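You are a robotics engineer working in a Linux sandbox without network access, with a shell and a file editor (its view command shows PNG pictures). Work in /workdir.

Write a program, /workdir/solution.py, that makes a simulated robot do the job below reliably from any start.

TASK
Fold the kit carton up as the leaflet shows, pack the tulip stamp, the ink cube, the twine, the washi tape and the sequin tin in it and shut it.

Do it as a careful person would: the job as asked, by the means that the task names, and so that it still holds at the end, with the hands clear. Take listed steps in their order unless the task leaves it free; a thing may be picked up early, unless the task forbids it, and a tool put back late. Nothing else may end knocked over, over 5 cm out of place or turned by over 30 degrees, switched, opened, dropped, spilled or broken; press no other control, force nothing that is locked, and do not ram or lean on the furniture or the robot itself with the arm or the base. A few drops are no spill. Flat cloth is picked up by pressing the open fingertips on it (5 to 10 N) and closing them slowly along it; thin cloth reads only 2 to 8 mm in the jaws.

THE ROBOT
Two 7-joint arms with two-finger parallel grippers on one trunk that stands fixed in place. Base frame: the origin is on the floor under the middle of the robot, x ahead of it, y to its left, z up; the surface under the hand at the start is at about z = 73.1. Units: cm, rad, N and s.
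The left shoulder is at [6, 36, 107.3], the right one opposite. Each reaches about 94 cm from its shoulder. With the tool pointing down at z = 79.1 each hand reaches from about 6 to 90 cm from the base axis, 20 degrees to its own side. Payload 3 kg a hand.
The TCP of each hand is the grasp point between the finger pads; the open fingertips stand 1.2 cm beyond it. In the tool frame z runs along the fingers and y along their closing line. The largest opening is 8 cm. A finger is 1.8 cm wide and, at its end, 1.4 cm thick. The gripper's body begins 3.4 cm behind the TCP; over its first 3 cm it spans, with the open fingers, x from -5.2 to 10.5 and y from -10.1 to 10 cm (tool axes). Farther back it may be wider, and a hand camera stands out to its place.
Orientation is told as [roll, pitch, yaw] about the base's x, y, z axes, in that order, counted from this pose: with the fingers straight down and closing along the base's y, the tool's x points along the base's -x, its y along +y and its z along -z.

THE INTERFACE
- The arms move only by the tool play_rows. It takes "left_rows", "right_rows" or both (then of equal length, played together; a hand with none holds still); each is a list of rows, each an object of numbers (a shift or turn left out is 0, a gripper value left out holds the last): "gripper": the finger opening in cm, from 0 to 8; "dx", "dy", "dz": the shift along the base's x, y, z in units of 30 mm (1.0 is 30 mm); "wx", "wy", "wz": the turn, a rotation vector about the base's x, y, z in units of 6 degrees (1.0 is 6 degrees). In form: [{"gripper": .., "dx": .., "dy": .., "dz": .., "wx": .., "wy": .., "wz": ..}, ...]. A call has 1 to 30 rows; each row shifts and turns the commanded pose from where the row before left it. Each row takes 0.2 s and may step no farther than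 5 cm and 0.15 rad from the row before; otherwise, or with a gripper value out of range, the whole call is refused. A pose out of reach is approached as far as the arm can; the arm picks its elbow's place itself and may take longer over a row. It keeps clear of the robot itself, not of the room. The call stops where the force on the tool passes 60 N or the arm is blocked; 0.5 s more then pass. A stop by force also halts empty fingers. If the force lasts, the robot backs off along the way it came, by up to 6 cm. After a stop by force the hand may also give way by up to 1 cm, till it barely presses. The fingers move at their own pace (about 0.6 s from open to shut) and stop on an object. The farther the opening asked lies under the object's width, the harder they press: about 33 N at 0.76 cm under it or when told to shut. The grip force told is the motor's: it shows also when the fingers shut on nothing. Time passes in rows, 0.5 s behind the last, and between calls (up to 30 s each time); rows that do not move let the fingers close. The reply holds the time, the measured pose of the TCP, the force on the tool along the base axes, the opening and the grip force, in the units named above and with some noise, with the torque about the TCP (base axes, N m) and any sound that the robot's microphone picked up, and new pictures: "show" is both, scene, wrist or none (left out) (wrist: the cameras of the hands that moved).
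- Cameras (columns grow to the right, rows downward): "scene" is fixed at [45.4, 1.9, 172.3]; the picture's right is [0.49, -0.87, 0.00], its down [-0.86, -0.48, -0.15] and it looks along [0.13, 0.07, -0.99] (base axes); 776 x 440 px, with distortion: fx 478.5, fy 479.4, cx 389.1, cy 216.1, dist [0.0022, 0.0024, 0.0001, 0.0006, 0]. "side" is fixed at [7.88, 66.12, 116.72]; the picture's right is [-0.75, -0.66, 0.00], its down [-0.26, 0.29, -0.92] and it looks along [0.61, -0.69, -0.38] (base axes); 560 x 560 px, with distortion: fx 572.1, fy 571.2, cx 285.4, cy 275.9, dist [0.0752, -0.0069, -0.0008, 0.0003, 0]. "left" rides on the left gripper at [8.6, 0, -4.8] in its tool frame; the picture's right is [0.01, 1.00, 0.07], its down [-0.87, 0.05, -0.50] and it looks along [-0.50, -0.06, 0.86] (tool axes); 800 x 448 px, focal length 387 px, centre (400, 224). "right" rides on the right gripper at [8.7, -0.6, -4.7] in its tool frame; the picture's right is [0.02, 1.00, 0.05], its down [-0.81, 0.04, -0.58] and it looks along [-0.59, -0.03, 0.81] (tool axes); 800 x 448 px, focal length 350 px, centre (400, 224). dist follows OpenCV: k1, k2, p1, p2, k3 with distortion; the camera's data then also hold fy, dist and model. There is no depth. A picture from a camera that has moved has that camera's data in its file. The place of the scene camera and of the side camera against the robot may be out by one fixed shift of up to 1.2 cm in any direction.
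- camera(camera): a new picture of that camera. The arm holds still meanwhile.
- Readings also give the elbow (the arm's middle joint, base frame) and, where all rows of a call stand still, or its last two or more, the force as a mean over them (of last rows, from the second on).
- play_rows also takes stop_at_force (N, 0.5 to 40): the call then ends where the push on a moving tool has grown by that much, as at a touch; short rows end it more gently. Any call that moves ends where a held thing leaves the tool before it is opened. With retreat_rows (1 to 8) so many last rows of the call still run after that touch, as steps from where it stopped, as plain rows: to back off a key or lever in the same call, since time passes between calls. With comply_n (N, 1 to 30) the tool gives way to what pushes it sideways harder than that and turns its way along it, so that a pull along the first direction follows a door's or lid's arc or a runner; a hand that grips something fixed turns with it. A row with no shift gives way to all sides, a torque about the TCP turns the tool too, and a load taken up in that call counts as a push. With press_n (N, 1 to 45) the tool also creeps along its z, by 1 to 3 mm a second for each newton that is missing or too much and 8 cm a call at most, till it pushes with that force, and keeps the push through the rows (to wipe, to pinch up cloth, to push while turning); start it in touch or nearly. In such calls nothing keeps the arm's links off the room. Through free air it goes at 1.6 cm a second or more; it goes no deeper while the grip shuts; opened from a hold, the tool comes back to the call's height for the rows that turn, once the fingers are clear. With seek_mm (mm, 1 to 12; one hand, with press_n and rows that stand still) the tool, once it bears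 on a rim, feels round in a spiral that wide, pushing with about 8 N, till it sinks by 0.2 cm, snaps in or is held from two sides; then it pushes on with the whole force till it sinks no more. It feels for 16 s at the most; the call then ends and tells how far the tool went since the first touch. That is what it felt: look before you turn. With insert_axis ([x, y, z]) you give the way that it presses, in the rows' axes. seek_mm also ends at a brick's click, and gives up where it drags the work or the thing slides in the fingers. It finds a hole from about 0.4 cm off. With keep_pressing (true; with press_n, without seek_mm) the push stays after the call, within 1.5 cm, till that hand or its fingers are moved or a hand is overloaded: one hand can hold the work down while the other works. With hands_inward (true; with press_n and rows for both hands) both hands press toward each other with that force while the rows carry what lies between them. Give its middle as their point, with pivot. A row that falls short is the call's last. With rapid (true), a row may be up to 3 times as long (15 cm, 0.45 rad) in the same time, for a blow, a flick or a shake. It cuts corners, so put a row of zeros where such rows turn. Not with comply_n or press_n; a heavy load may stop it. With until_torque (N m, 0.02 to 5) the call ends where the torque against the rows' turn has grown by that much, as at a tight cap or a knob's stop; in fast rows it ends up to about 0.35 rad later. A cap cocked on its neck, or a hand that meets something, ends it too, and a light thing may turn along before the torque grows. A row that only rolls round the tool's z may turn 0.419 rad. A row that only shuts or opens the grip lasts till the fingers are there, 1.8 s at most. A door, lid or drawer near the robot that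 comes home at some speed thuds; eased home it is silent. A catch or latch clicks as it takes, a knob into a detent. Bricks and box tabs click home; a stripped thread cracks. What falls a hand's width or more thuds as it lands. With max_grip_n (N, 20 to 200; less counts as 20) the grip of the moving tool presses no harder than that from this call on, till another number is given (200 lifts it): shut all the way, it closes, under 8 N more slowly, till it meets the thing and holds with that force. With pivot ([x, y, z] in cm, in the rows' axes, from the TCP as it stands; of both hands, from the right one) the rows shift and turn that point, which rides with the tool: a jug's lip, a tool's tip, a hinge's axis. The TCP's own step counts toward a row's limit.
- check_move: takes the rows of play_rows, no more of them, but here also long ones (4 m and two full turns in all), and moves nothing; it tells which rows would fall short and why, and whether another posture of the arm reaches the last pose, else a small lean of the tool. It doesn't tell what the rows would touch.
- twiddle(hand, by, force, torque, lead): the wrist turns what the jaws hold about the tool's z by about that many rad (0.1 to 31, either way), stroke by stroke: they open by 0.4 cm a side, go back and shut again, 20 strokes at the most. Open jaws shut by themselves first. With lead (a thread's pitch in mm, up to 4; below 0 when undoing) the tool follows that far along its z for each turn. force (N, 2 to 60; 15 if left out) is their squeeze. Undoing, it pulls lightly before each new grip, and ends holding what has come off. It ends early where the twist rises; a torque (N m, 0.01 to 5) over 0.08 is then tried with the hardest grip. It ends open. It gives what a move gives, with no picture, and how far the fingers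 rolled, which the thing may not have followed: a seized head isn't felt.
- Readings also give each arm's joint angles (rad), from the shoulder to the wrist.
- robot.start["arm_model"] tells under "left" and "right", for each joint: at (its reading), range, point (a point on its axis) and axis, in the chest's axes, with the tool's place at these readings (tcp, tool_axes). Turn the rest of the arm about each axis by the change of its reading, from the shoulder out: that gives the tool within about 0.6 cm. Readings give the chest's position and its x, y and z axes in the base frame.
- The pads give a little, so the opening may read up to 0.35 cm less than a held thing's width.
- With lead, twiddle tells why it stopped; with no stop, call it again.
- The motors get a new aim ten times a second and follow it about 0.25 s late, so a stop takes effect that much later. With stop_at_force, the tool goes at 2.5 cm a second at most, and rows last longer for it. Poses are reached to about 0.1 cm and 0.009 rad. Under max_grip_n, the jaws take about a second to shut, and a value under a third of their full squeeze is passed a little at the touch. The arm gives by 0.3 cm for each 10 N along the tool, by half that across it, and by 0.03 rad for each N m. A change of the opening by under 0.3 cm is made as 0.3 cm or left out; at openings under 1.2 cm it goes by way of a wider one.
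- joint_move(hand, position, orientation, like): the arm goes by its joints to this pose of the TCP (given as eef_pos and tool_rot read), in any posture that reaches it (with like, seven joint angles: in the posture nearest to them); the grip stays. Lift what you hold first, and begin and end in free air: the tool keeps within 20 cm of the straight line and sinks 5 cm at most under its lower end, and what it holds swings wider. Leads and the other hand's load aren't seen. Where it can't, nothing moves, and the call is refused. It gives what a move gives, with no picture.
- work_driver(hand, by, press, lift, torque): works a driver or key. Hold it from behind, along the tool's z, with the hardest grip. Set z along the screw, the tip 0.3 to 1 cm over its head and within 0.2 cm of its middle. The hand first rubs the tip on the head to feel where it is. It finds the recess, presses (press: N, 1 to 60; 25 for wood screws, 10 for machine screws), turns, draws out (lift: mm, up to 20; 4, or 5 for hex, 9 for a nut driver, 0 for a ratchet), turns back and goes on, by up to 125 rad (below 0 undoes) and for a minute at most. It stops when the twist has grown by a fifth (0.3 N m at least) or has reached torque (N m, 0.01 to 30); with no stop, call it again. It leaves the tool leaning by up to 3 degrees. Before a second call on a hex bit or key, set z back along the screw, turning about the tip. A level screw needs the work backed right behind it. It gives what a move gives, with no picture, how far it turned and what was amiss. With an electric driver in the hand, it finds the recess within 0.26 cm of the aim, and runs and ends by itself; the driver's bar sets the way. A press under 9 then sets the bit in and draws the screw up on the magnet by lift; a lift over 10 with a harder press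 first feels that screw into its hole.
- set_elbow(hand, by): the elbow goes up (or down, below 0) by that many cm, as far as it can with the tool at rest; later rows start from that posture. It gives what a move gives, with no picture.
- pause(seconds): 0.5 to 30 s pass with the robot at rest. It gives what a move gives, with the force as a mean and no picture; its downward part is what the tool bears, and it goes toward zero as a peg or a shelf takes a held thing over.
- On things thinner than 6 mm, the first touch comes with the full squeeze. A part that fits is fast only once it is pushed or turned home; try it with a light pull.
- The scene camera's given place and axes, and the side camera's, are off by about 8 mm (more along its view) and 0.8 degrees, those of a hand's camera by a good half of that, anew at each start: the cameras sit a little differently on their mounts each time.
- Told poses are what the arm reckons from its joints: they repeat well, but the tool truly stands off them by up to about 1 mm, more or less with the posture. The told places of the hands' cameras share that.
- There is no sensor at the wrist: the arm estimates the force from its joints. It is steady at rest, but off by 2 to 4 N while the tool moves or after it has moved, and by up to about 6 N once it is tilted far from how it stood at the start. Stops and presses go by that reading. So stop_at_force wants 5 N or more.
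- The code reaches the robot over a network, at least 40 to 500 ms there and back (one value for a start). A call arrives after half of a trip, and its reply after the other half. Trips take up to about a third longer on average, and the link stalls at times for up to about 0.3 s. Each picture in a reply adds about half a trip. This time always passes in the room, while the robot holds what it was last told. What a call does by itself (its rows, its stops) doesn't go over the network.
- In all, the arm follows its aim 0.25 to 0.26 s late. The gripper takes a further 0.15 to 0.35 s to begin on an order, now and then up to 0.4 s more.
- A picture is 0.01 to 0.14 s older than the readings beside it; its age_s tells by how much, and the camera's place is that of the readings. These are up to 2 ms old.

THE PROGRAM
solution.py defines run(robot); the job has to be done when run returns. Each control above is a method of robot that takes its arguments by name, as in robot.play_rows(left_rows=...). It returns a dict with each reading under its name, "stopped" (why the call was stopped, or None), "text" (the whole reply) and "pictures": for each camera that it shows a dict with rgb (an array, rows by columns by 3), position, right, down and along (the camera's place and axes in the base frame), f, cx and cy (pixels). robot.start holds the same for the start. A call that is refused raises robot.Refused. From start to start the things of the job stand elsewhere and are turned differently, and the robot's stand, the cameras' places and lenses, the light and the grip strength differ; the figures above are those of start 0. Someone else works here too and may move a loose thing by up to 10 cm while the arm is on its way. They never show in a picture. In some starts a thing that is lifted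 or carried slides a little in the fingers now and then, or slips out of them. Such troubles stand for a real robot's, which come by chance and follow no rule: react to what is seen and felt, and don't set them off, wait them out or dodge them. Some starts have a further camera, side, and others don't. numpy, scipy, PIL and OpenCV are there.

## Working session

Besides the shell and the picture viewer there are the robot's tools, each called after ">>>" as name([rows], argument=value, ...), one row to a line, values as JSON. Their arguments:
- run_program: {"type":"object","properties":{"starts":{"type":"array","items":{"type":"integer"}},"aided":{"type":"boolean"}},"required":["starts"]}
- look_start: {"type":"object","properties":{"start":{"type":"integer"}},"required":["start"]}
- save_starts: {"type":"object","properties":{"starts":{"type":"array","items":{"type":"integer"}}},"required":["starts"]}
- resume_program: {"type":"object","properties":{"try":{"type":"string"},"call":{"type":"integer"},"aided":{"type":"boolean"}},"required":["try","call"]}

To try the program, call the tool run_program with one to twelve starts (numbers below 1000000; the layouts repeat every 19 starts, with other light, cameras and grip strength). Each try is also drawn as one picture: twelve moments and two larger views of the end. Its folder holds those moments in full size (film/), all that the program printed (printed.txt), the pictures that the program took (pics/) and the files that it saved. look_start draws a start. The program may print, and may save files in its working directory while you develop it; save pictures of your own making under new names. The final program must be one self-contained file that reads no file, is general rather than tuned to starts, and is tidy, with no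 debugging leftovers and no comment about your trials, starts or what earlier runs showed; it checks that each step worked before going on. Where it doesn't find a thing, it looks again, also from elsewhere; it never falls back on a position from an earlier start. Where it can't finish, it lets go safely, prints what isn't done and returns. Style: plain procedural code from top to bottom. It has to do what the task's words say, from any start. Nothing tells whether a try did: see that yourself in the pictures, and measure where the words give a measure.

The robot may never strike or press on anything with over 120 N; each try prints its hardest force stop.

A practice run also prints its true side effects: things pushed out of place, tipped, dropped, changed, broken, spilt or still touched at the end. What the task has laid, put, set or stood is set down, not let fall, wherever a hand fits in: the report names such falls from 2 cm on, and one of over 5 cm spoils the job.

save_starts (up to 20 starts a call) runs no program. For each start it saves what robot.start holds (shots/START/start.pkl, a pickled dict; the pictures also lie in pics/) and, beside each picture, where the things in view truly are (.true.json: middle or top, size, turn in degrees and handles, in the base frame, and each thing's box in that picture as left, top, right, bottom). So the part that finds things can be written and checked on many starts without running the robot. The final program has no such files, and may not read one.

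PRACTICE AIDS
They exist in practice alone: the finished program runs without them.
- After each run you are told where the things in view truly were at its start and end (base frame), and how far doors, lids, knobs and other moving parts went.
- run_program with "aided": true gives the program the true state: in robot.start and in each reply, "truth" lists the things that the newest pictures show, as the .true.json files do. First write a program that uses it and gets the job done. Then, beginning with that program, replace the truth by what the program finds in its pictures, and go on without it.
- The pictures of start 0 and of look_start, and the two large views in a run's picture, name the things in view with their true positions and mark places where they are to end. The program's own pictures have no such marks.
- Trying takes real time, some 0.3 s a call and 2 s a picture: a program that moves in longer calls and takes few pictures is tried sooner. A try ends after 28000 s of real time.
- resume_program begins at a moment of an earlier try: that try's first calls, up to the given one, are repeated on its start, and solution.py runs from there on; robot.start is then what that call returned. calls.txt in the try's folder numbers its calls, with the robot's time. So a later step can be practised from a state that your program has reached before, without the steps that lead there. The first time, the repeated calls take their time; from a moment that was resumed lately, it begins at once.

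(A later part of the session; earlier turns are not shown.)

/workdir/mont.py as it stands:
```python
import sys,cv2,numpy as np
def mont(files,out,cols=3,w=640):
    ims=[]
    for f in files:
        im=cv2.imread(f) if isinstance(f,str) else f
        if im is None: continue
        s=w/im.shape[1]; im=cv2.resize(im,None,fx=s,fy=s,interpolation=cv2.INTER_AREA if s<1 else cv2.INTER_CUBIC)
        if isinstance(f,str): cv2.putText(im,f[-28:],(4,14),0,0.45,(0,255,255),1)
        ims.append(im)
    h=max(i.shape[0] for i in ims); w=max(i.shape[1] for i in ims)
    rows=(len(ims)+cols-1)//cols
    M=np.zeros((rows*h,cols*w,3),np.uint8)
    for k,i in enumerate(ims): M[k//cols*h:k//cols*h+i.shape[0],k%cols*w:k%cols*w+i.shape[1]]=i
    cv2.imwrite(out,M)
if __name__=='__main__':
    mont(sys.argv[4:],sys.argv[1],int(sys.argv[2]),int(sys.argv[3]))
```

View /workdir/v/a.jpg

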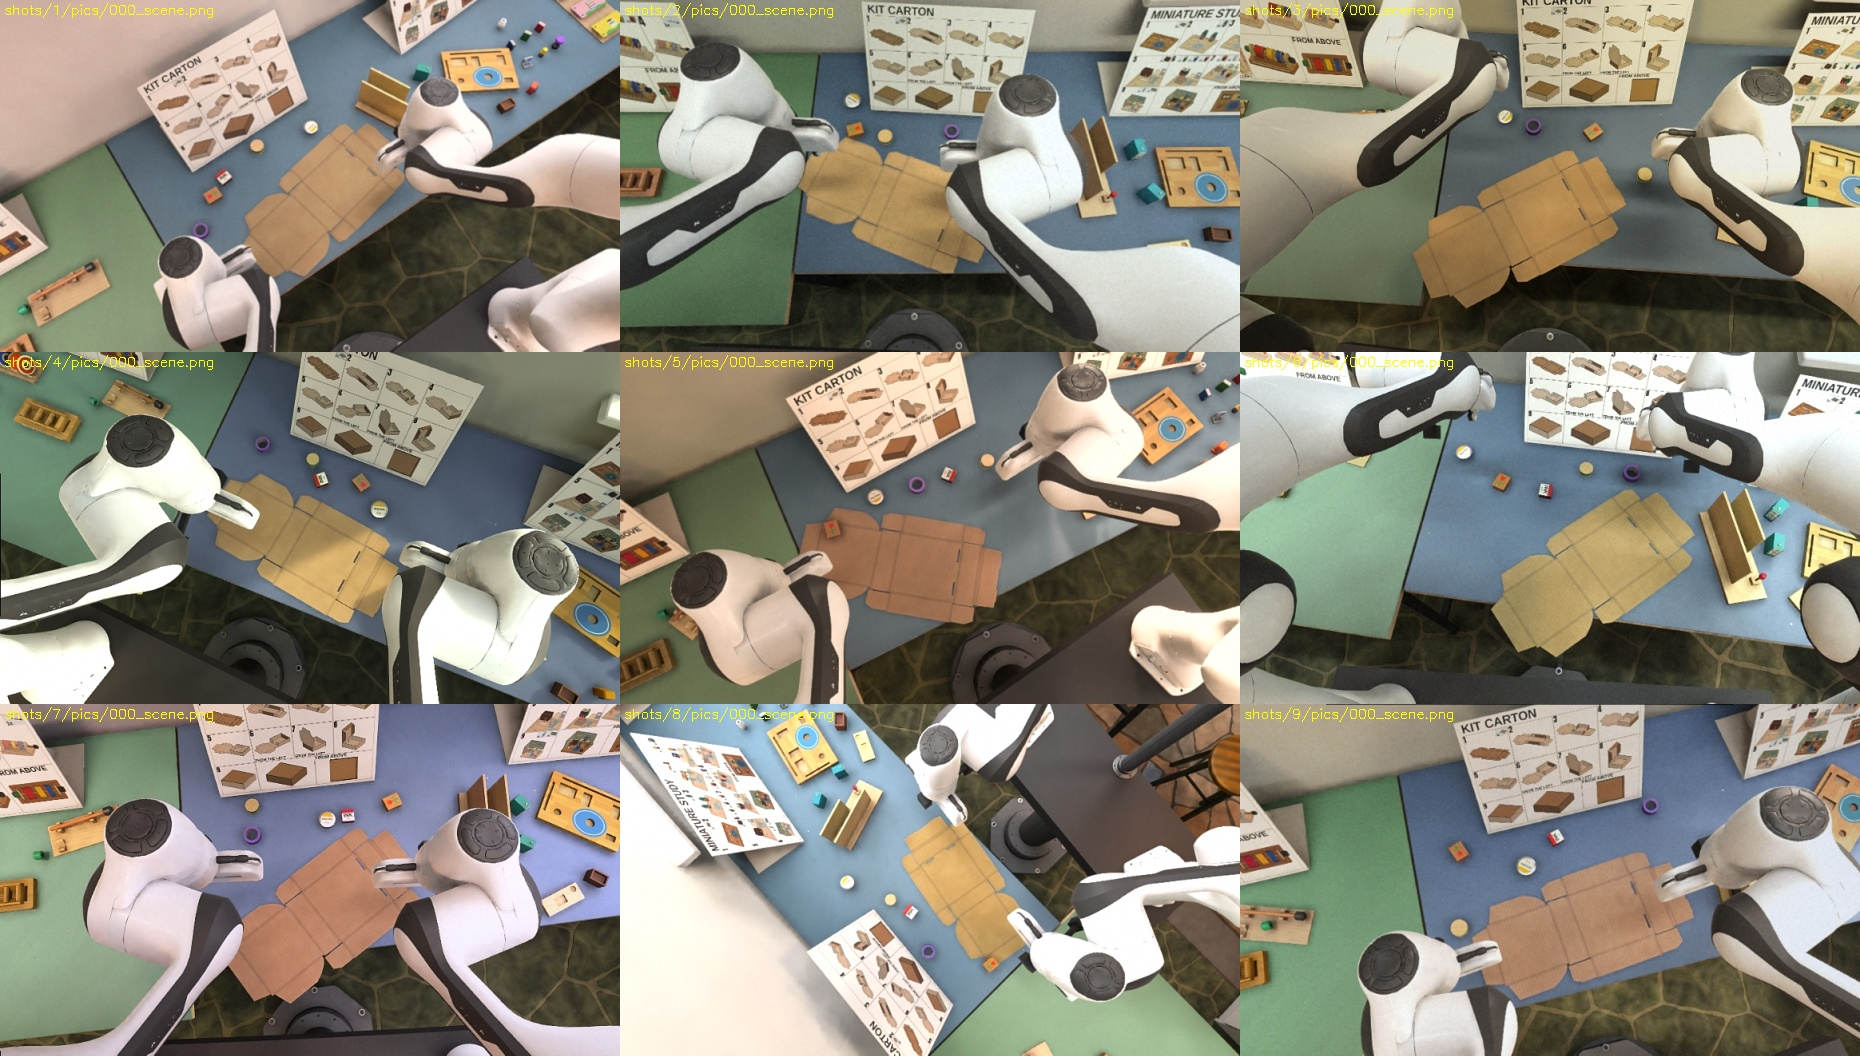

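View /workdir/v/b.jpg

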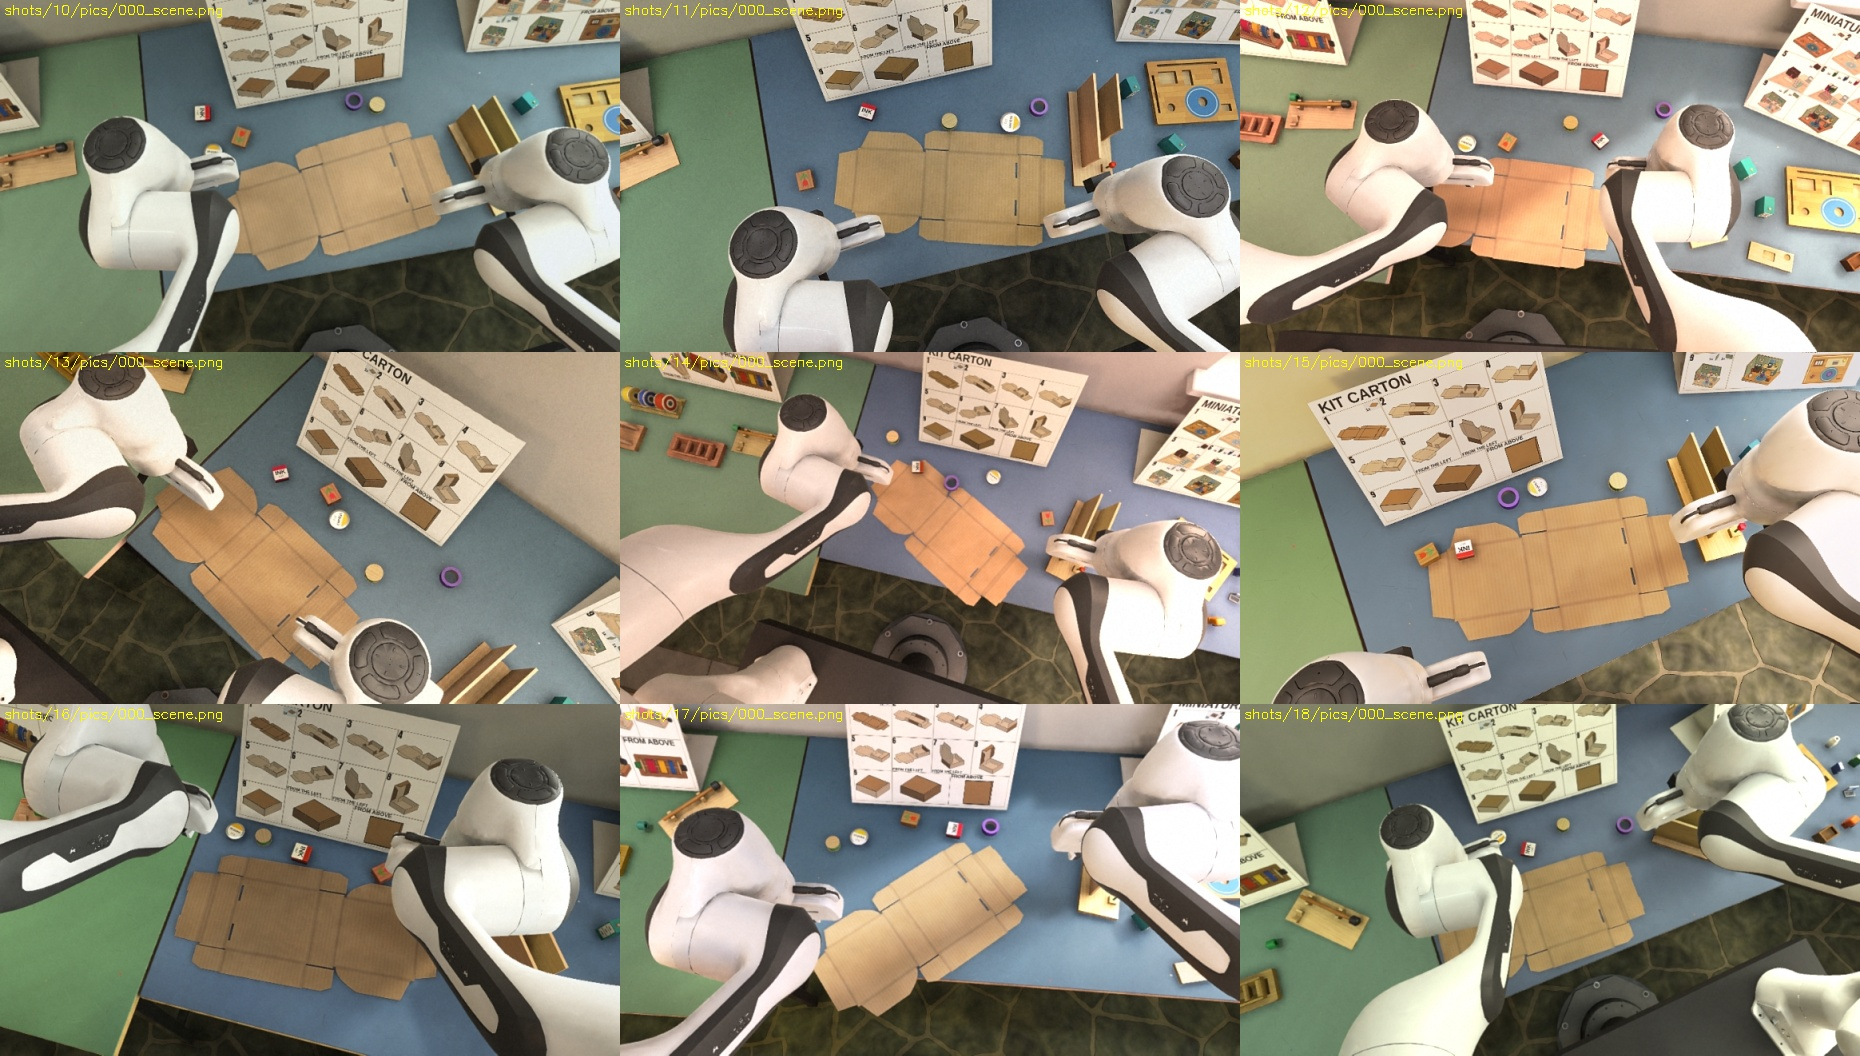

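```bash
cd /workdir; python3 - <<'E'
import json,pickle,glob,numpy as np
names={}
for i in range(20):
    for c in ['scene','left','right','side']:
        t=json.load(open(f'shots/{i}/pics/000_{c}.true.json'))['things']
        d={x['name']:x for x in t}
        C=d['kit carton']; 
        a=np.radians(C['yaw']); 
        for x in t:
            if 'axis' in x and 'front wall' in x['name']: pass
        R=np.array([[np.cos(a),np.sin(a),0],[-np.sin(a),np.cos(a),0],[0,0,1]])
        for x in t:
            if x['name'].startswith('kit'):
                e={k:(R@(np.array(x[k]).ravel()[:3]-C['centre'])) for k in ['centre','pivot','handles','top'] if k in x}
                if 'axis' in x: e['axis']=R@x['axis']; e['so']=np.array(x['shut_open'])
                names.setdefault(x['name'],[]).append(e)
            else: names.setdefault(x['name'],[]).append({})
for n,l in names.items():
    print(n,len(l),{k:np.round(np.mean([e[k] for e in l],0),2).tolist() for k in l[0]})
for i in range(20):
    s=pickle.load(open(f'shots/{i}/start.pkl','rb'))
    print(i,[(c,p['rgb'].shape[:2],p['f'],np.round(p['position']).tolist()) for c,p in s['pictures'].items()],s['chest position'])
E
cat > solution.py <<'E'
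import numpy as np
from scipy.spatial.transform import Rotation as Rot
def run(robot):
    r=robot.joint_move(hand='right',position=[50,-45,105],orientation=[0,0,0])
    print(r['text'])
    r=robot.joint_move(hand='left',position=[78,8,100],orientation=[0,-0.45,0])
    print(r['text'])
    r=robot.camera(camera='left')
    print(r['text'])
    for p in ([86,15,96],[86,1,96],[83,15,88],[83,1,88]):
        r=robot.joint_move(hand='left',position=p,orientation=[0,-0.45,0])
        r=robot.camera(camera='left')
    for p in ([58,20,96],[55,0,96],[52,-10,90]):
        r=robot.joint_move(hand='left',position=p,orientation=[0,0.5,0])
        r=robot.camera(camera='left')
    r=robot.joint_move(hand='left',position=[50,50,105],orientation=[0,0,0])
    r=robot.camera(camera='scene')
    print(r.get('truth'))
    r=robot.play_rows(left_rows=[{'dz':0.1}],show='both')
    print(r['text'],r.keys(),r['pictures'].keys())
    r=robot.play_rows(left_rows=[{'dz':0.1}])
    print(r['text'],r.keys(),r.get('truth'))
    r=robot.check_move(left_rows=[{'dx':20}])
    print(r)
    print(dir(robot))
E
```

```text
kit carton 80 {'centre': [0.0, 0.0, 0.0]}
tulip stamp 80 {}
kit carton inside 80 {'top': [-0.01, 0.16, 0.14]}
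ink cube 80 {}
twine 80 {}
washi tape 80 {}
sequin tin 80 {}
kit carton right front ear 28 {'centre': [10.71, -11.24, 0.0], 'pivot': [10.77, -8.32, 0.0], 'handles': [10.27, -13.53, 0.0], 'axis': [-1.0, -0.0, 0.0], 'so': [90.0, 0.0]}
model window wall 64 {}
kit carton inner wall 72 {'centre': [-0.02, -16.98, 0.0], 'pivot': [-0.0, -14.44, 0.0], 'handles': [-0.04, -18.68, 0.0], 'axis': [-1.0, 0.0, 0.0], 'so': [90.0, 0.0]}
kit carton wall top 64 {'centre': [-0.02, -14.11, 0.0], 'pivot': [-0.01, -13.78, 0.0], 'axis': [-1.0, 0.0, 0.0], 'so': [90.0, 0.0]}
kit carton front wall 52 {'centre': [-0.03, -11.24, 0.0], 'pivot': [-0.03, -8.68, 0.0], 'axis': [-1.0, 0.0, 0.0], 'so': [90.0, 0.0]}
model tulip 40 {}
kit carton lid flap 60 {'centre': [0.02, 32.15, 0.0], 'pivot': [0.02, 30.06, 0.0], 'handles': [0.02, 33.55, 0.0], 'axis': [1.0, -0.0, 0.0], 'so': [90.0, 0.0]}
kit carton left lid wing 60 {'centre': [-9.69, 22.25, 0.0], 'pivot': [-7.7, 21.95, 0.0], 'handles': [-11.2, 23.44, 0.0], 'axis': [-0.0, 1.0, 0.0], 'so': [90.0, 0.0]}
kit carton right side 12 {'centre': [10.71, -0.03, 0.0], 'pivot': [8.17, 0.0, 0.0], 'axis': [-0.0, -1.0, 0.0], 'so': [90.0, 0.0]}
kit carton left front ear 40 {'centre': [-10.74, -11.24, 0.0], 'pivot': [-10.81, -8.29, 0.0], 'handles': [-9.73, -13.51, 0.0], 'axis': [-1.0, 0.0, 0.0], 'so': [90.0, 0.0]}
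kit carton left side 20 {'centre': [-10.73, 0.02, 0.0], 'pivot': [-8.17, -0.01, 0.0], 'axis': [0.0, 1.0, 0.0], 'so': [90.0, 0.0]}
kit carton left back ear 28 {'centre': [-10.68, 11.19, 0.0], 'pivot': [-10.77, 8.36, 0.0], 'handles': [-9.65, 13.38, 0.0], 'axis': [1.0, -0.0, 0.0], 'so': [90.0, 0.0]}
kit carton lid 48 {'centre': [0.02, 21.93, 0.0], 'pivot': [-0.01, 13.77, 0.0], 'axis': [1.0, -0.0, 0.0], 'so': [90.0, 0.0]}
kit carton back wall 24 {'centre': [0.01, 11.23, 0.0], 'pivot': [0.02, 8.69, 0.0], 'axis': [1.0, -0.0, 0.0], 'so': [90.0, 0.0]}
model clock wall 40 {}
wall rack 12 {}
kit carton right back ear 20 {'centre': [10.74, 11.18, 0.0], 'pivot': [10.82, 8.31, 0.0], 'handles': [10.3, 13.35, 0.0], 'axis': [1.0, -0.0, 0.0], 'so': [90.0, 0.0]}
carton leaflet 4 {}
kit carton right lid wing 32 {'centre': [9.73, 22.24, 0.0], 'pivot': [7.75, 21.94, 0.0], 'handles': [11.25, 23.44, 0.0], 'axis': [-0.0, -1.0, 0.0], 'so': [90.0, 0.0]}
0 [('scene', (440, 776), 478.5, [45.0, 2.0, 172.0]), ('right', (448, 800), 350.3, [53.0, -18.0, 104.0]), ('left', (448, 800), 386.7, [50.0, 34.0, 107.0]), ('side', (560, 560), 572.1, [8.0, 66.0, 117.0])] [-0.0, 0.0, 107.3]
1 [('scene', (440, 776), 575.0, [27.0, 15.0, 197.0]), ('right', (448, 800), 443.3, [42.0, -30.0, 103.0]), ('left', (448, 800), 373.5, [41.0, 24.0, 102.0]), ('side', (560, 560), 778.6, [10.0, -107.0, 118.0])] [0.01, -0.0, 107.29]
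2 [('scene', (440, 776), 445.6, [28.0, -6.0, 167.0]), ('right', (448, 800), 366.9, [44.0, -17.0, 106.0]), ('left', (448, 800), 429.9, [47.0, 22.0, 106.0]), ('side', (560, 560), 506.8, [18.0, 68.0, 109.0])] [-0.0, -0.0, 107.29]
3 [('scene', (440, 776), 514.4, [25.0, 2.0, 174.0]), ('right', (448, 800), 396.9, [50.0, -24.0, 102.0]), ('left', (448, 800), 358.6, [57.0, 23.0, 111.0]), ('side', (560, 560), 533.9, [12.0, -66.0, 123.0])] [0.01, -0.01, 107.3]
4 [('scene', (440, 776), 426.5, [42.0, -15.0, 166.0]), ('right', (448, 800), 395.2, [47.0, -34.0, 107.0]), ('left', (448, 800), 375.7, [42.0, 12.0, 106.0]), ('side', (560, 560), 509.5, [40.0, -79.0, 107.0])] [0.01, -0.0, 107.29]
5 [('scene', (440, 776), 464.3, [43.0, 8.0, 172.0]), ('right', (448, 800), 350.3, [49.0, -26.0, 101.0]), ('left', (448, 800), 368.6, [52.0, 31.0, 104.0]), ('side', (560, 560), 770.9, [-4.0, -131.0, 141.0])] [0.0, 0.01, 107.29]
6 [('scene', (440, 776), 500.5, [14.0, -0.0, 169.0]), ('right', (448, 800), 365.1, [56.0, -25.0, 101.0]), ('left', (448, 800), 375.2, [55.0, 23.0, 109.0]), ('side', (560, 560), 530.2, [29.0, 77.0, 120.0])] [0.0, 0.0, 107.29]
7 [('scene', (440, 776), 495.4, [37.0, -1.0, 174.0]), ('right', (448, 800), 390.0, [39.0, -21.0, 109.0]), ('left', (448, 800), 350.5, [42.0, 17.0, 112.0]), ('side', (560, 560), 556.2, [10.0, -74.0, 106.0])] [0.01, 0.01, 107.31]
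8 [('scene', (440, 776), 373.0, [66.0, -4.0, 178.0]), ('right', (448, 800), 381.9, [40.0, -25.0, 104.0]), ('left', (448, 800), 420.3, [46.0, 19.0, 111.0]), ('side', (560, 560), 748.2, [11.0, 105.0, 124.0])] [-0.0, 0.0, 107.31]
9 [('scene', (440, 776), 518.7, [49.0, 9.0, 174.0]), ('right', (448, 800), 430.2, [49.0, -22.0, 110.0]), ('left', (448, 800), 409.1, [50.0, 25.0, 104.0]), ('side', (560, 560), 599.4, [47.0, 75.0, 124.0])] [-0.0, 0.01, 107.29]
10 [('scene', (440, 776), 527.1, [49.0, 2.0, 172.0]), ('right', (448, 800), 361.4, [44.0, -30.0, 103.0]), ('left', (448, 800), 406.2, [57.0, 20.0, 105.0]), ('side', (560, 560), 713.6, [12.0, -70.0, 106.0])] [0.02, -0.0, 107.31]
11 [('scene', (440, 776), 518.6, [52.0, 1.0, 171.0]), ('right', (448, 800), 376.5, [41.0, -27.0, 104.0]), ('left', (448, 800), 383.3, [50.0, 17.0, 103.0]), ('side', (560, 560), 580.3, [21.0, 59.0, 115.0])] [-0.0, 0.01, 107.3]
12 [('scene', (440, 776), 526.3, [26.0, -16.0, 178.0]), ('right', (448, 800), 357.5, [40.0, -34.0, 108.0]), ('left', (448, 800), 436.6, [40.0, 7.0, 106.0]), ('side', (560, 560), 594.2, [36.0, 77.0, 113.0])] [-0.01, -0.0, 107.3]
13 [('scene', (440, 776), 586.6, [43.0, -21.0, 175.0]), ('right', (448, 800), 416.4, [40.0, -25.0, 111.0]), ('left', (448, 800), 395.4, [49.0, 16.0, 108.0]), ('side', (560, 560), 718.7, [15.0, 75.0, 105.0])] [0.01, -0.01, 107.29]
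14 [('scene', (440, 776), 403.0, [45.0, 1.0, 172.0]), ('right', (448, 800), 439.5, [48.0, -26.0, 111.0]), ('left', (448, 800), 443.9, [54.0, 28.0, 103.0]), ('side', (560, 560), 518.8, [17.0, 72.0, 107.0])] [0.0, 0.01, 107.3]
15 [('scene', (440, 776), 576.2, [44.0, 9.0, 168.0]), ('right', (448, 800), 399.2, [46.0, -25.0, 110.0]), ('left', (448, 800), 427.1, [38.0, 25.0, 110.0]), ('side', (560, 560), 696.4, [8.0, -61.0, 103.0])] [-0.02, 0.02, 107.31]
16 [('scene', (440, 776), 604.4, [29.0, 0.0, 167.0]), ('right', (448, 800), 438.1, [55.0, -11.0, 106.0]), ('left', (448, 800), 409.9, [52.0, 34.0, 108.0]), ('side', (560, 560), 662.1, [23.0, 81.0, 106.0])] [-0.01, -0.01, 107.31]
17 [('scene', (440, 776), 521.0, [26.0, 3.0, 169.0]), ('right', (448, 800), 397.7, [50.0, -28.0, 111.0]), ('left', (448, 800), 376.7, [37.0, 25.0, 109.0]), ('side', (560, 560), 606.0, [46.0, -79.0, 118.0])] [0.01, 0.01, 107.31]
18 [('scene', (440, 776), 461.7, [36.0, 17.0, 170.0]), ('right', (448, 800), 421.8, [44.0, -19.0, 109.0]), ('left', (448, 800), 436.3, [51.0, 26.0, 102.0]), ('side', (560, 560), 516.2, [29.0, -68.0, 105.0])] [0.0, 0.0, 107.3]
19 [('scene', (440, 776), 519.5, [33.0, 9.0, 169.0]), ('right', (448, 800), 371.3, [48.0, -20.0, 103.0]), ('left', (448, 800), 374.9, [44.0, 35.0, 102.0]), ('side', (560, 560), 579.2, [28.0, 82.0, 106.0])] [0.01, 0.0, 107.3]
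```

>>> run_program(starts=[0], aided=true)

```text
start 0: the program ran to its end; ended at 29 s after 22 calls; force stops 0; side effects: none; picture: runs/002_start0/film.png
truly, at the start (base frame, cm): kit carton middle [57.8, 1.0, 73.3], turned -15.0 degrees; tulip stamp middle [80.3, -19.2, 74.1], turned 31.0 degrees; kit carton inside top [57.8, 1.2, 73.4], turned -15.0 degrees; ink cube middle [83.8, 30.2, 74.0], turned -174.0 degrees; twine middle [68.0, 35.2, 74.4], turned -81.0 degrees; washi tape middle [76.5, 0.9, 74.1], turned 75.0 degrees; sequin tin middle [74.4, 20.3, 74.3], turned -117.0 degrees; kit carton right front ear middle [65.3, -12.5, 73.3], turned to 0.0 degrees (shut 90.0, open 0.0); model window wall middle [72.2, -33.1, 79.4], turned -4.0 degrees; kit carton inner wall middle [53.5, -15.4, 73.3], turned to 0.0 degrees (shut 90.0, open 0.0); kit carton wall top middle [54.2, -12.6, 73.3], turned to 0.0 degrees (shut 90.0, open 0.0); kit carton front wall middle [54.9, -9.8, 73.3], turned to -0.0 degrees (shut 90.0, open 0.0); model tulip middle [61.7, -37.6, 76.7], turned -94.0 degrees; kit carton lid flap middle [65.9, 32.2, 73.3], turned to -0.0 degrees (shut 90.0, open 0.0); kit carton left lid wing middle [54.0, 25.0, 73.3], turned to 0.0 degrees (shut 90.0, open 0.0); kit carton right side middle [68.1, -1.7, 73.3], turned to 0.0 degrees (shut 90.0, open 0.0)
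truly, at the end (base frame, cm): kit carton middle [57.8, 1.0, 73.3], turned -15.0 degrees; tulip stamp middle [80.3, -19.2, 74.1], turned 31.0 degrees; kit carton inside top [57.8, 1.2, 73.4], turned -15.0 degrees; ink cube middle [83.8, 30.2, 74.0], turned -174.0 degrees; twine middle [68.0, 35.2, 74.4], turned -81.0 degrees; washi tape middle [76.5, 0.9, 74.1], turned 75.0 degrees; sequin tin middle [74.4, 20.3, 74.3], turned -117.0 degrees; model tulip middle [61.7, -37.6, 76.7], turned -94.0 degrees; model drawer unit middle [60.8, -46.5, 76.0], turned -67.0 degrees; model desk top middle [51.7, -52.8, 73.6], turned -105.0 degrees; model window wall middle [72.2, -33.1, 79.4], turned -4.0 degrees; model clock wall middle [75.2, -38.6, 79.4], turned -4.0 degrees; wall rack middle [69.7, -35.3, 74.4], turned -94.0 degrees; model book chest middle [53.0, -67.8, 74.7], turned -92.0 degrees; kit carton lid flap middle [65.9, 32.2, 73.3], turned to -0.0 degrees (shut 90.0, open 0.0); model drawer unit middle [77.6, -51.6, 76.0], turned -54.0 degrees
truly, parts that move: kit carton right front ear turns from 90 (shut) to 0 (open) degrees: 0 at the start, 0 to 0 on the way, 0 at the end; kit carton inner wall turns from 90 (shut) to 0 (open) degrees: 0 at the start, 0 to 0 on the way, 0 at the end; kit carton wall top turns from 90 (shut) to 0 (open) degrees: 0 at the start, 0 to 0 on the way, 0 at the end; kit carton front wall turns from 90 (shut) to 0 (open) degrees: -0 at the start, -0 to -0 on the way, -0 at the end; kit carton lid flap turns from 90 (shut) to 0 (open) degrees: -0 at the start, -0 to -0 on the way, -0 at the end; kit carton left lid wing turns from 90 (shut) to 0 (open) degrees: 0 at the start, 0 to 0 on the way, 0 at the end; kit carton right side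 turns from 90 (shut) to 0 (open) degrees: 0 at the start, 0 to 0 on the way, 0 at the end; kit carton lid turns from 90 (shut) to 0 (open) degrees: 0 at the start, 0 to 0 on the way, 0 at the end
.6, 4.4, 2.0], 'yaw': 31.0, 'tilt': 0, 'foot_top_z': [73.1, 75.1]}, {'name': 'kit carton inside', 'top': [57.8, 1.2, 73.4], 'size': [13.6, 13.6], 'yaw': -15.0}, {'name': 'ink cube', 'centre': [83.8, 30.2, 74.0], 'size': [3.4, 3.4, 1.8], 'yaw': -174.0, 'tilt': 0, 'foot_top_z': [73.1, 74.9]}, {'name': 'twine', 'centre': [68.0, 35.2, 74.4], 'size': [4.0, 4.0, 2.1], 'yaw': -81.0, 'tilt': 5, 'foot_top_z': [73.1, 75.7]}, {'name': 'washi tape', 'centre': [76.5, 0.9, 74.1], 'size': [4.1, 4.1, 1.9], 'yaw': 75.0, 'tilt': 0, 'foot_top_z': [73.1, 75.0]}, {'name': 'sequin tin', 'centre': [74.4, 20.3, 74.3], 'size': [4.5, 4.5, 1.7], 'yaw': -117.0, 'tilt': 0, 'foot_top_z': [73.4, 75.1]}, {'name': 'model tulip', 'centre': [61.7, -37.6, 76.7], 'size': [1.5, 1.5, 6.2], 'yaw': -94.0, 'tilt': 0, 'foot_top_z': [73.6, 79.8]}, {'name': 'model drawer unit', 'centre': [60.8, -46.5, 76.0], 'size': [2.5, 4.1, 5.7], 'yaw': -67.0, 'tilt': 0, 'foot_top_z': [73.1, 78.8]}, {'name': 'model desk top', 'centre': [51.7, -52.8, 73.6], 'size': [11.0, 4.6, 1.0], 'yaw': -105.0, 'tilt': 0, 'foot_top_z': [73.1, 74.1]}, {'name': 'model window wall', 'centre': [72.2, -33.1, 79.4], 'size': [19.9, 0.6, 11.5], 'yaw': -4.0, 'tilt': 0, 'foot_top_z': [73.7, 85.1]}, {'name': 'model clock wall', 'centre': [75.2, -38.6, 79.4], 'size': [13.2, 0.6, 11.5], 'yaw': -4.0, 'tilt': 0, 'foot_top_z': [73.7, 85.1]}, {'name': 'wall rack', 'centre': [69.7, -35.3, 74.4], 'size': [9.7, 24.2, 2.6], 'yaw': -94.0, 'tilt': 0, 'foot_top_z': [73.1, 75.7]}, {'name': 'model book chest', 'centre': [53.0, -67.8, 74.7], 'size': [4.7, 3.1, 3.1], 'yaw': -92.0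, 'tilt': 0, 'foot_top_z': [73.1, 76.2]}, {'name': 'kit carton lid flap', 'centre': [65.9, 32.2, 73.3], 'handles': [[66.3, 33.5, 73.3]], 'moves': 'turns', 'axis': [0.97, -0.25, 0.0], 'pivot': [65.4, 30.1, 73.3], 'now': -0.0, 'shut_open': [90.0, 0.0]}, {'name': 'model drawer unit', 'centre': [77.6, -51.6, 76.0], 'size': [2.5, 4.1, 5.7], 'yaw': -54.0, 'tilt': 0, 'foot_top_z': [73.1, 78.8]}], 'pictures': {}}
['Refused', '__class__', '__copy__', '__deepcopy__', '__delattr__', '__dict__', '__dir__', '__doc__', '__eq__', '__firstlineno__', '__format__', '__ge__', '__getattr__', '__getattribute__', '__getstate__', '__gt__', '__hash__', '__init__', '__init_subclass__', '__le__', '__lt__', '__module__', '__ne__', '__new__', '__reduce__', '__reduce_ex__', '__repr__', '__setattr__', '__sizeof__', '__static_attributes__', '__str__', '__subclasshook__', '__weakref__', '_answer', '_n', 'start']
```

```bash
cd /workdir; ls runs/002_start0 runs/002_start0/*/; cut -c1-400 runs/002_start0/printed.txt | head -90; cat runs/002_start0/calls.txt | cut -c1-200| head -8
```

```text
runs/002_start0:
calls.txt
film
film.png
pics
printed.txt
solution.py

runs/002_start0/film/:
00_0s.png
01_5s.png
02_5s.png
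03_10s.png
04_17s.png
05_17s.png
06_26s.png
07_26s.png
08_26s.png
09_28s.png
10_28s.png
11_29s.png

runs/002_start0/pics/:
000_left.json
000_left.png
000_right.json
000_right.png
000_scene.json
000_scene.png
000_side.json
000_side.png
004_left.json
004_left.png
006_left.json
006_left.png
008_left.json
008_left.png
011_left.json
011_left.png
013_left.json
013_left.png
016_left.json
016_left.png
018_left.json
018_left.png
020_left.json
020_left.png
023_scene.json
023_scene.png
024_left.json
024_left.png
024_scene.json
024_scene.png
time: 2.4
left_eef_pos: [58.82, 33.88, 102.02]
left_tool_rot: [0.0, 0.0, 0.0]
left_contact_force: [0.2, -1.5, -0.1]
left_moment: [0.19, -0.04, -0.03]
left_finger_gap: 8.0
left_grasp_force: 0.1
left_joint angles: [0.044, 0.0, -0.003, 2.206, 0.0, 0.934, 0.04]
left_elbow: [14.3, 35.71, 138.91]
right_eef_pos: [50.04, -44.98, 105.04]
right_tool_rot: [-0.001, 0.003, 0.0]
right_contact_force: [0.7, 0.2, -0.3]
right_moment: [0.06, 0.01, -0.13]
right_finger_gap: 8.0
right_grasp_force: 0.1
right_joint angles: [-0.024, -0.272, -0.169, 2.421, -0.058, 0.991, -0.157]
right_elbow: [5.3, -37.41, 139.89]
chest position: [-0.0, 0.0, 107.3]
chest axes: [[1.0, 0.0, 0.0], [0.0, 1.0, 0.0], [0.0, 0.0, 1.0]]
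time: 5.2
left_eef_pos: [78.05, 8.12, 100.01]
left_tool_rot: [0.0, -0.445, 0.002]
left_contact_force: [0.0, -3.4, -1.1]
left_moment: [0.14, -0.02, 0.17]
left_finger_gap: 8.0
left_grasp_force: 0.0
left_joint angles: [0.489, 0.581, -0.124, 1.564, -0.183, 0.595, 0.534]
left_elbow: [27.79, 25.5, 129.21]
right_eef_pos: [50.09, -44.95, 104.94]
right_tool_rot: [-0.001, 0.003, 0.0]
right_contact_force: [-0.4, -0.3, 0.2]
right_moment: [0.09, -0.11, -0.12]
right_finger_gap: 8.0
right_grasp_force: 0.1
right_joint angles: [-0.024, -0.269, -0.168, 2.421, -0.056, 0.99, -0.155]
right_elbow: [5.4, -37.39, 139.9]
chest position: [-0.0, 0.0, 107.3]
chest axes: [[1.0, 0.0, 0.0], [0.0, 1.0, 0.0], [0.0, 0.0, 1.0]]
taken
[{'name': 'kit carton', 'centre': [57.8, 1.0, 73.3], 'size': [16.3, 17.3, 0.3], 'yaw': -15.0, 'tilt': 0, 'foot_top_z': [73.1, 73.4]}, {'name': 'tulip stamp', 'centre': [80.3, -19.2, 74.1], 'size': [3.6, 4.4, 2.0], 'yaw': 31.0, 'tilt': 0, 'foot_top_z': [73.1, 75.1]}, {'name': 'kit carton inside', 'top': [57.8, 1.2, 73.4], 'size': [13.6, 13.6], 'yaw': -15.0}, {'name': 'ink cube', 'centre': [83.8, 30
time: 27.8
left_eef_pos: [50.02, 49.93, 105.32]
left_tool_rot: [0.0, -0.004, -0.002]
left_contact_force: [0.9, -0.4, -1.4]
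left_moment: [0.08, 0.08, 0.05]
left_finger_gap: 8.0
left_grasp_force: 0.1
left_joint angles: [-0.302, -0.237, -0.005, 2.384, 0.0, 0.991, -0.309]
left_elbow: [6.52, 36.2, 140.0]
right_eef_pos: [50.04, -44.92, 104.95]
right_tool_rot: [-0.001, 0.002, 0.0]
right_contact_force: [1.1, 0.7, -0.8]
right_moment: [0.06, 0.16, 0.01]
right_finger_gap: 8.0
right_grasp_force: 0.1
right_joint angles: [-0.024, -0.271, -0.168, 2.423, -0.056, 0.99, -0.155]
right_elbow: [5.3, -37.4, 139.9]
left joints allow a turn about the tool's z of: [3.491, -2.443]
chest position: [-0.0, 0.0, 107.3]
chest axes: [[1.0, 0.0, 0.0], [0.0, 1.0, 0.0], [0.0, 0.0, 1.0]] dict_keys(['stopped', 'text', 'time', 'left_eef_pos', 'left_tool_rot', 'left_contact_force', 'left_moment', 'left_finger_gap', 'left_grasp_force', 'left_joint angles', 'left_elbow', 'right_eef_pos', 'right_tool_rot', 'right_contact_force', 'right_moment', 'right_finger_gap', 'right_grasp_force', 'right_joint angles', 'right_elbow', "l
time: 29.0
left_eef_pos: [49.99, 49.98, 105.54]
left_tool_rot: [0.0, -0.005, -0.002]
left_contact_force: [1.4, -0.3, -1.4]
left_moment: [0.02, 0.15, 0.03]
left_finger_gap: 8.0
left_grasp_force: 0.0
left_joint angles: [-0.302, -0.241, -0.005, 2.381, 0.0, 0.997, -0.309]
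left_elbow: [6.42, 36.2, 140.02]
right_eef_pos: [50.04, -44.92, 104.95]
right_tool_rot: [-0.001, 0.002, 0.0]
right_contact_force: [1.1, 0.8, -0.7]
right_moment: [0.05, 0.17, 0.03]
right_finger_gap: 8.0
right_grasp_force: 0.1
right_joint angles: [-0.024, -0.271, -0.168, 2.423, -0.056, 0.99, -0.155]
right_elbow: [5.3, -37.4, 139.9]
left joints allow a turn about the tool's z of: [3.491, -2.443]
chest position: [-0.0, 0.0, 107.3]
chest axes: [[1.0, 0.0, 0.0], [0.0, 1.0, 0.0], [0.0, 0.0, 1.0]] dict_keys(['stopped', 'text', 'time', 'left_eef_pos', 'left_tool_rot', 'left_contact_force', 'left_moment', 'left_finger_gap', 'left_grasp_force', 'left_joint angles', 'left_elbow', 'right_eef_pos', 'right_tool_rot', 'right_contact_force', 'right_moment', 'right_finger_gap', 'right_grasp_force', 'right_joint angles', 'right_elbow', "l
{'stopped': None, 'text': 'left hand would fall short: row 1 (row 1: the arm is stretched; short by 27.1 cm and 0.0 rad; no clear posture reaches the last pose from here)', 'left hand would fall short': 'row 1 (row 1: the arm is stretched; short by 27.1 cm and 0.0 rad; no clear posture reaches the last pose from here)', 'truth': [{'name': 'kit carton', 'centre': [57.8, 1.0, 73.3], 'size': [16.3, 1
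['Refused', '__class__', '__copy__', '__deepcopy__', '__delattr__', '__dict__', '__dir__', '__doc__', '__eq__', '__firstlineno__', '__format__', '__ge__', '__getattr__', '__getattribute__', '__getstate__', '__gt__', '__hash__', '__init__', '__init_subclass__', '__le__', '__lt__', '__module__', '__ne__', '__new__', '__reduce__', '__reduce_ex__', '__repr__', '__setattr__', '__sizeof__', '__static_at
1 2.4 s joint_move
2 5.2 s joint_move
3 5.5 s camera
4 7.8 s joint_move
5 8.0 s camera
6 10.0 s joint_move
7 10.3 s camera
8 12.6 s joint_move
```

View /workdir/runs/002_start0/film.png

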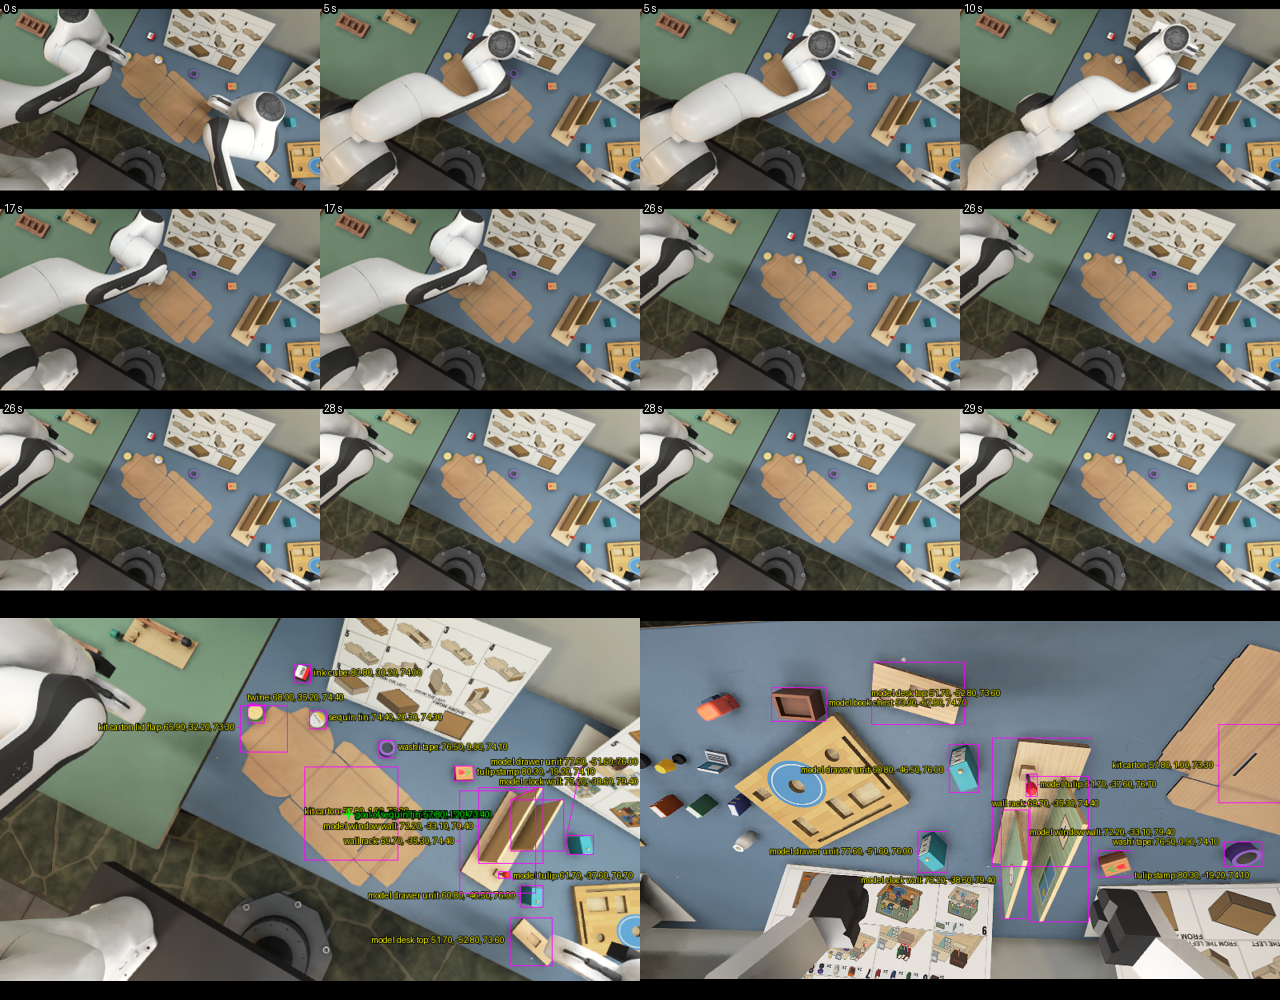

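```bash
cd /workdir; python3 - <<'E'
import cv2
from mont import mont
P='runs/002_start0/pics/'
mont([cv2.imread(P+f'{i:03d}_left.png')[::-1,::-1].copy() for i in (4,6,8,11)],'v/a.jpg',2,960)
mont([cv2.imread(P+f'{i:03d}_left.png')[::-1,::-1].copy() for i in (13,16,18,20)],'v/b.jpg',2,960)
E
```

```text
(no output)
```

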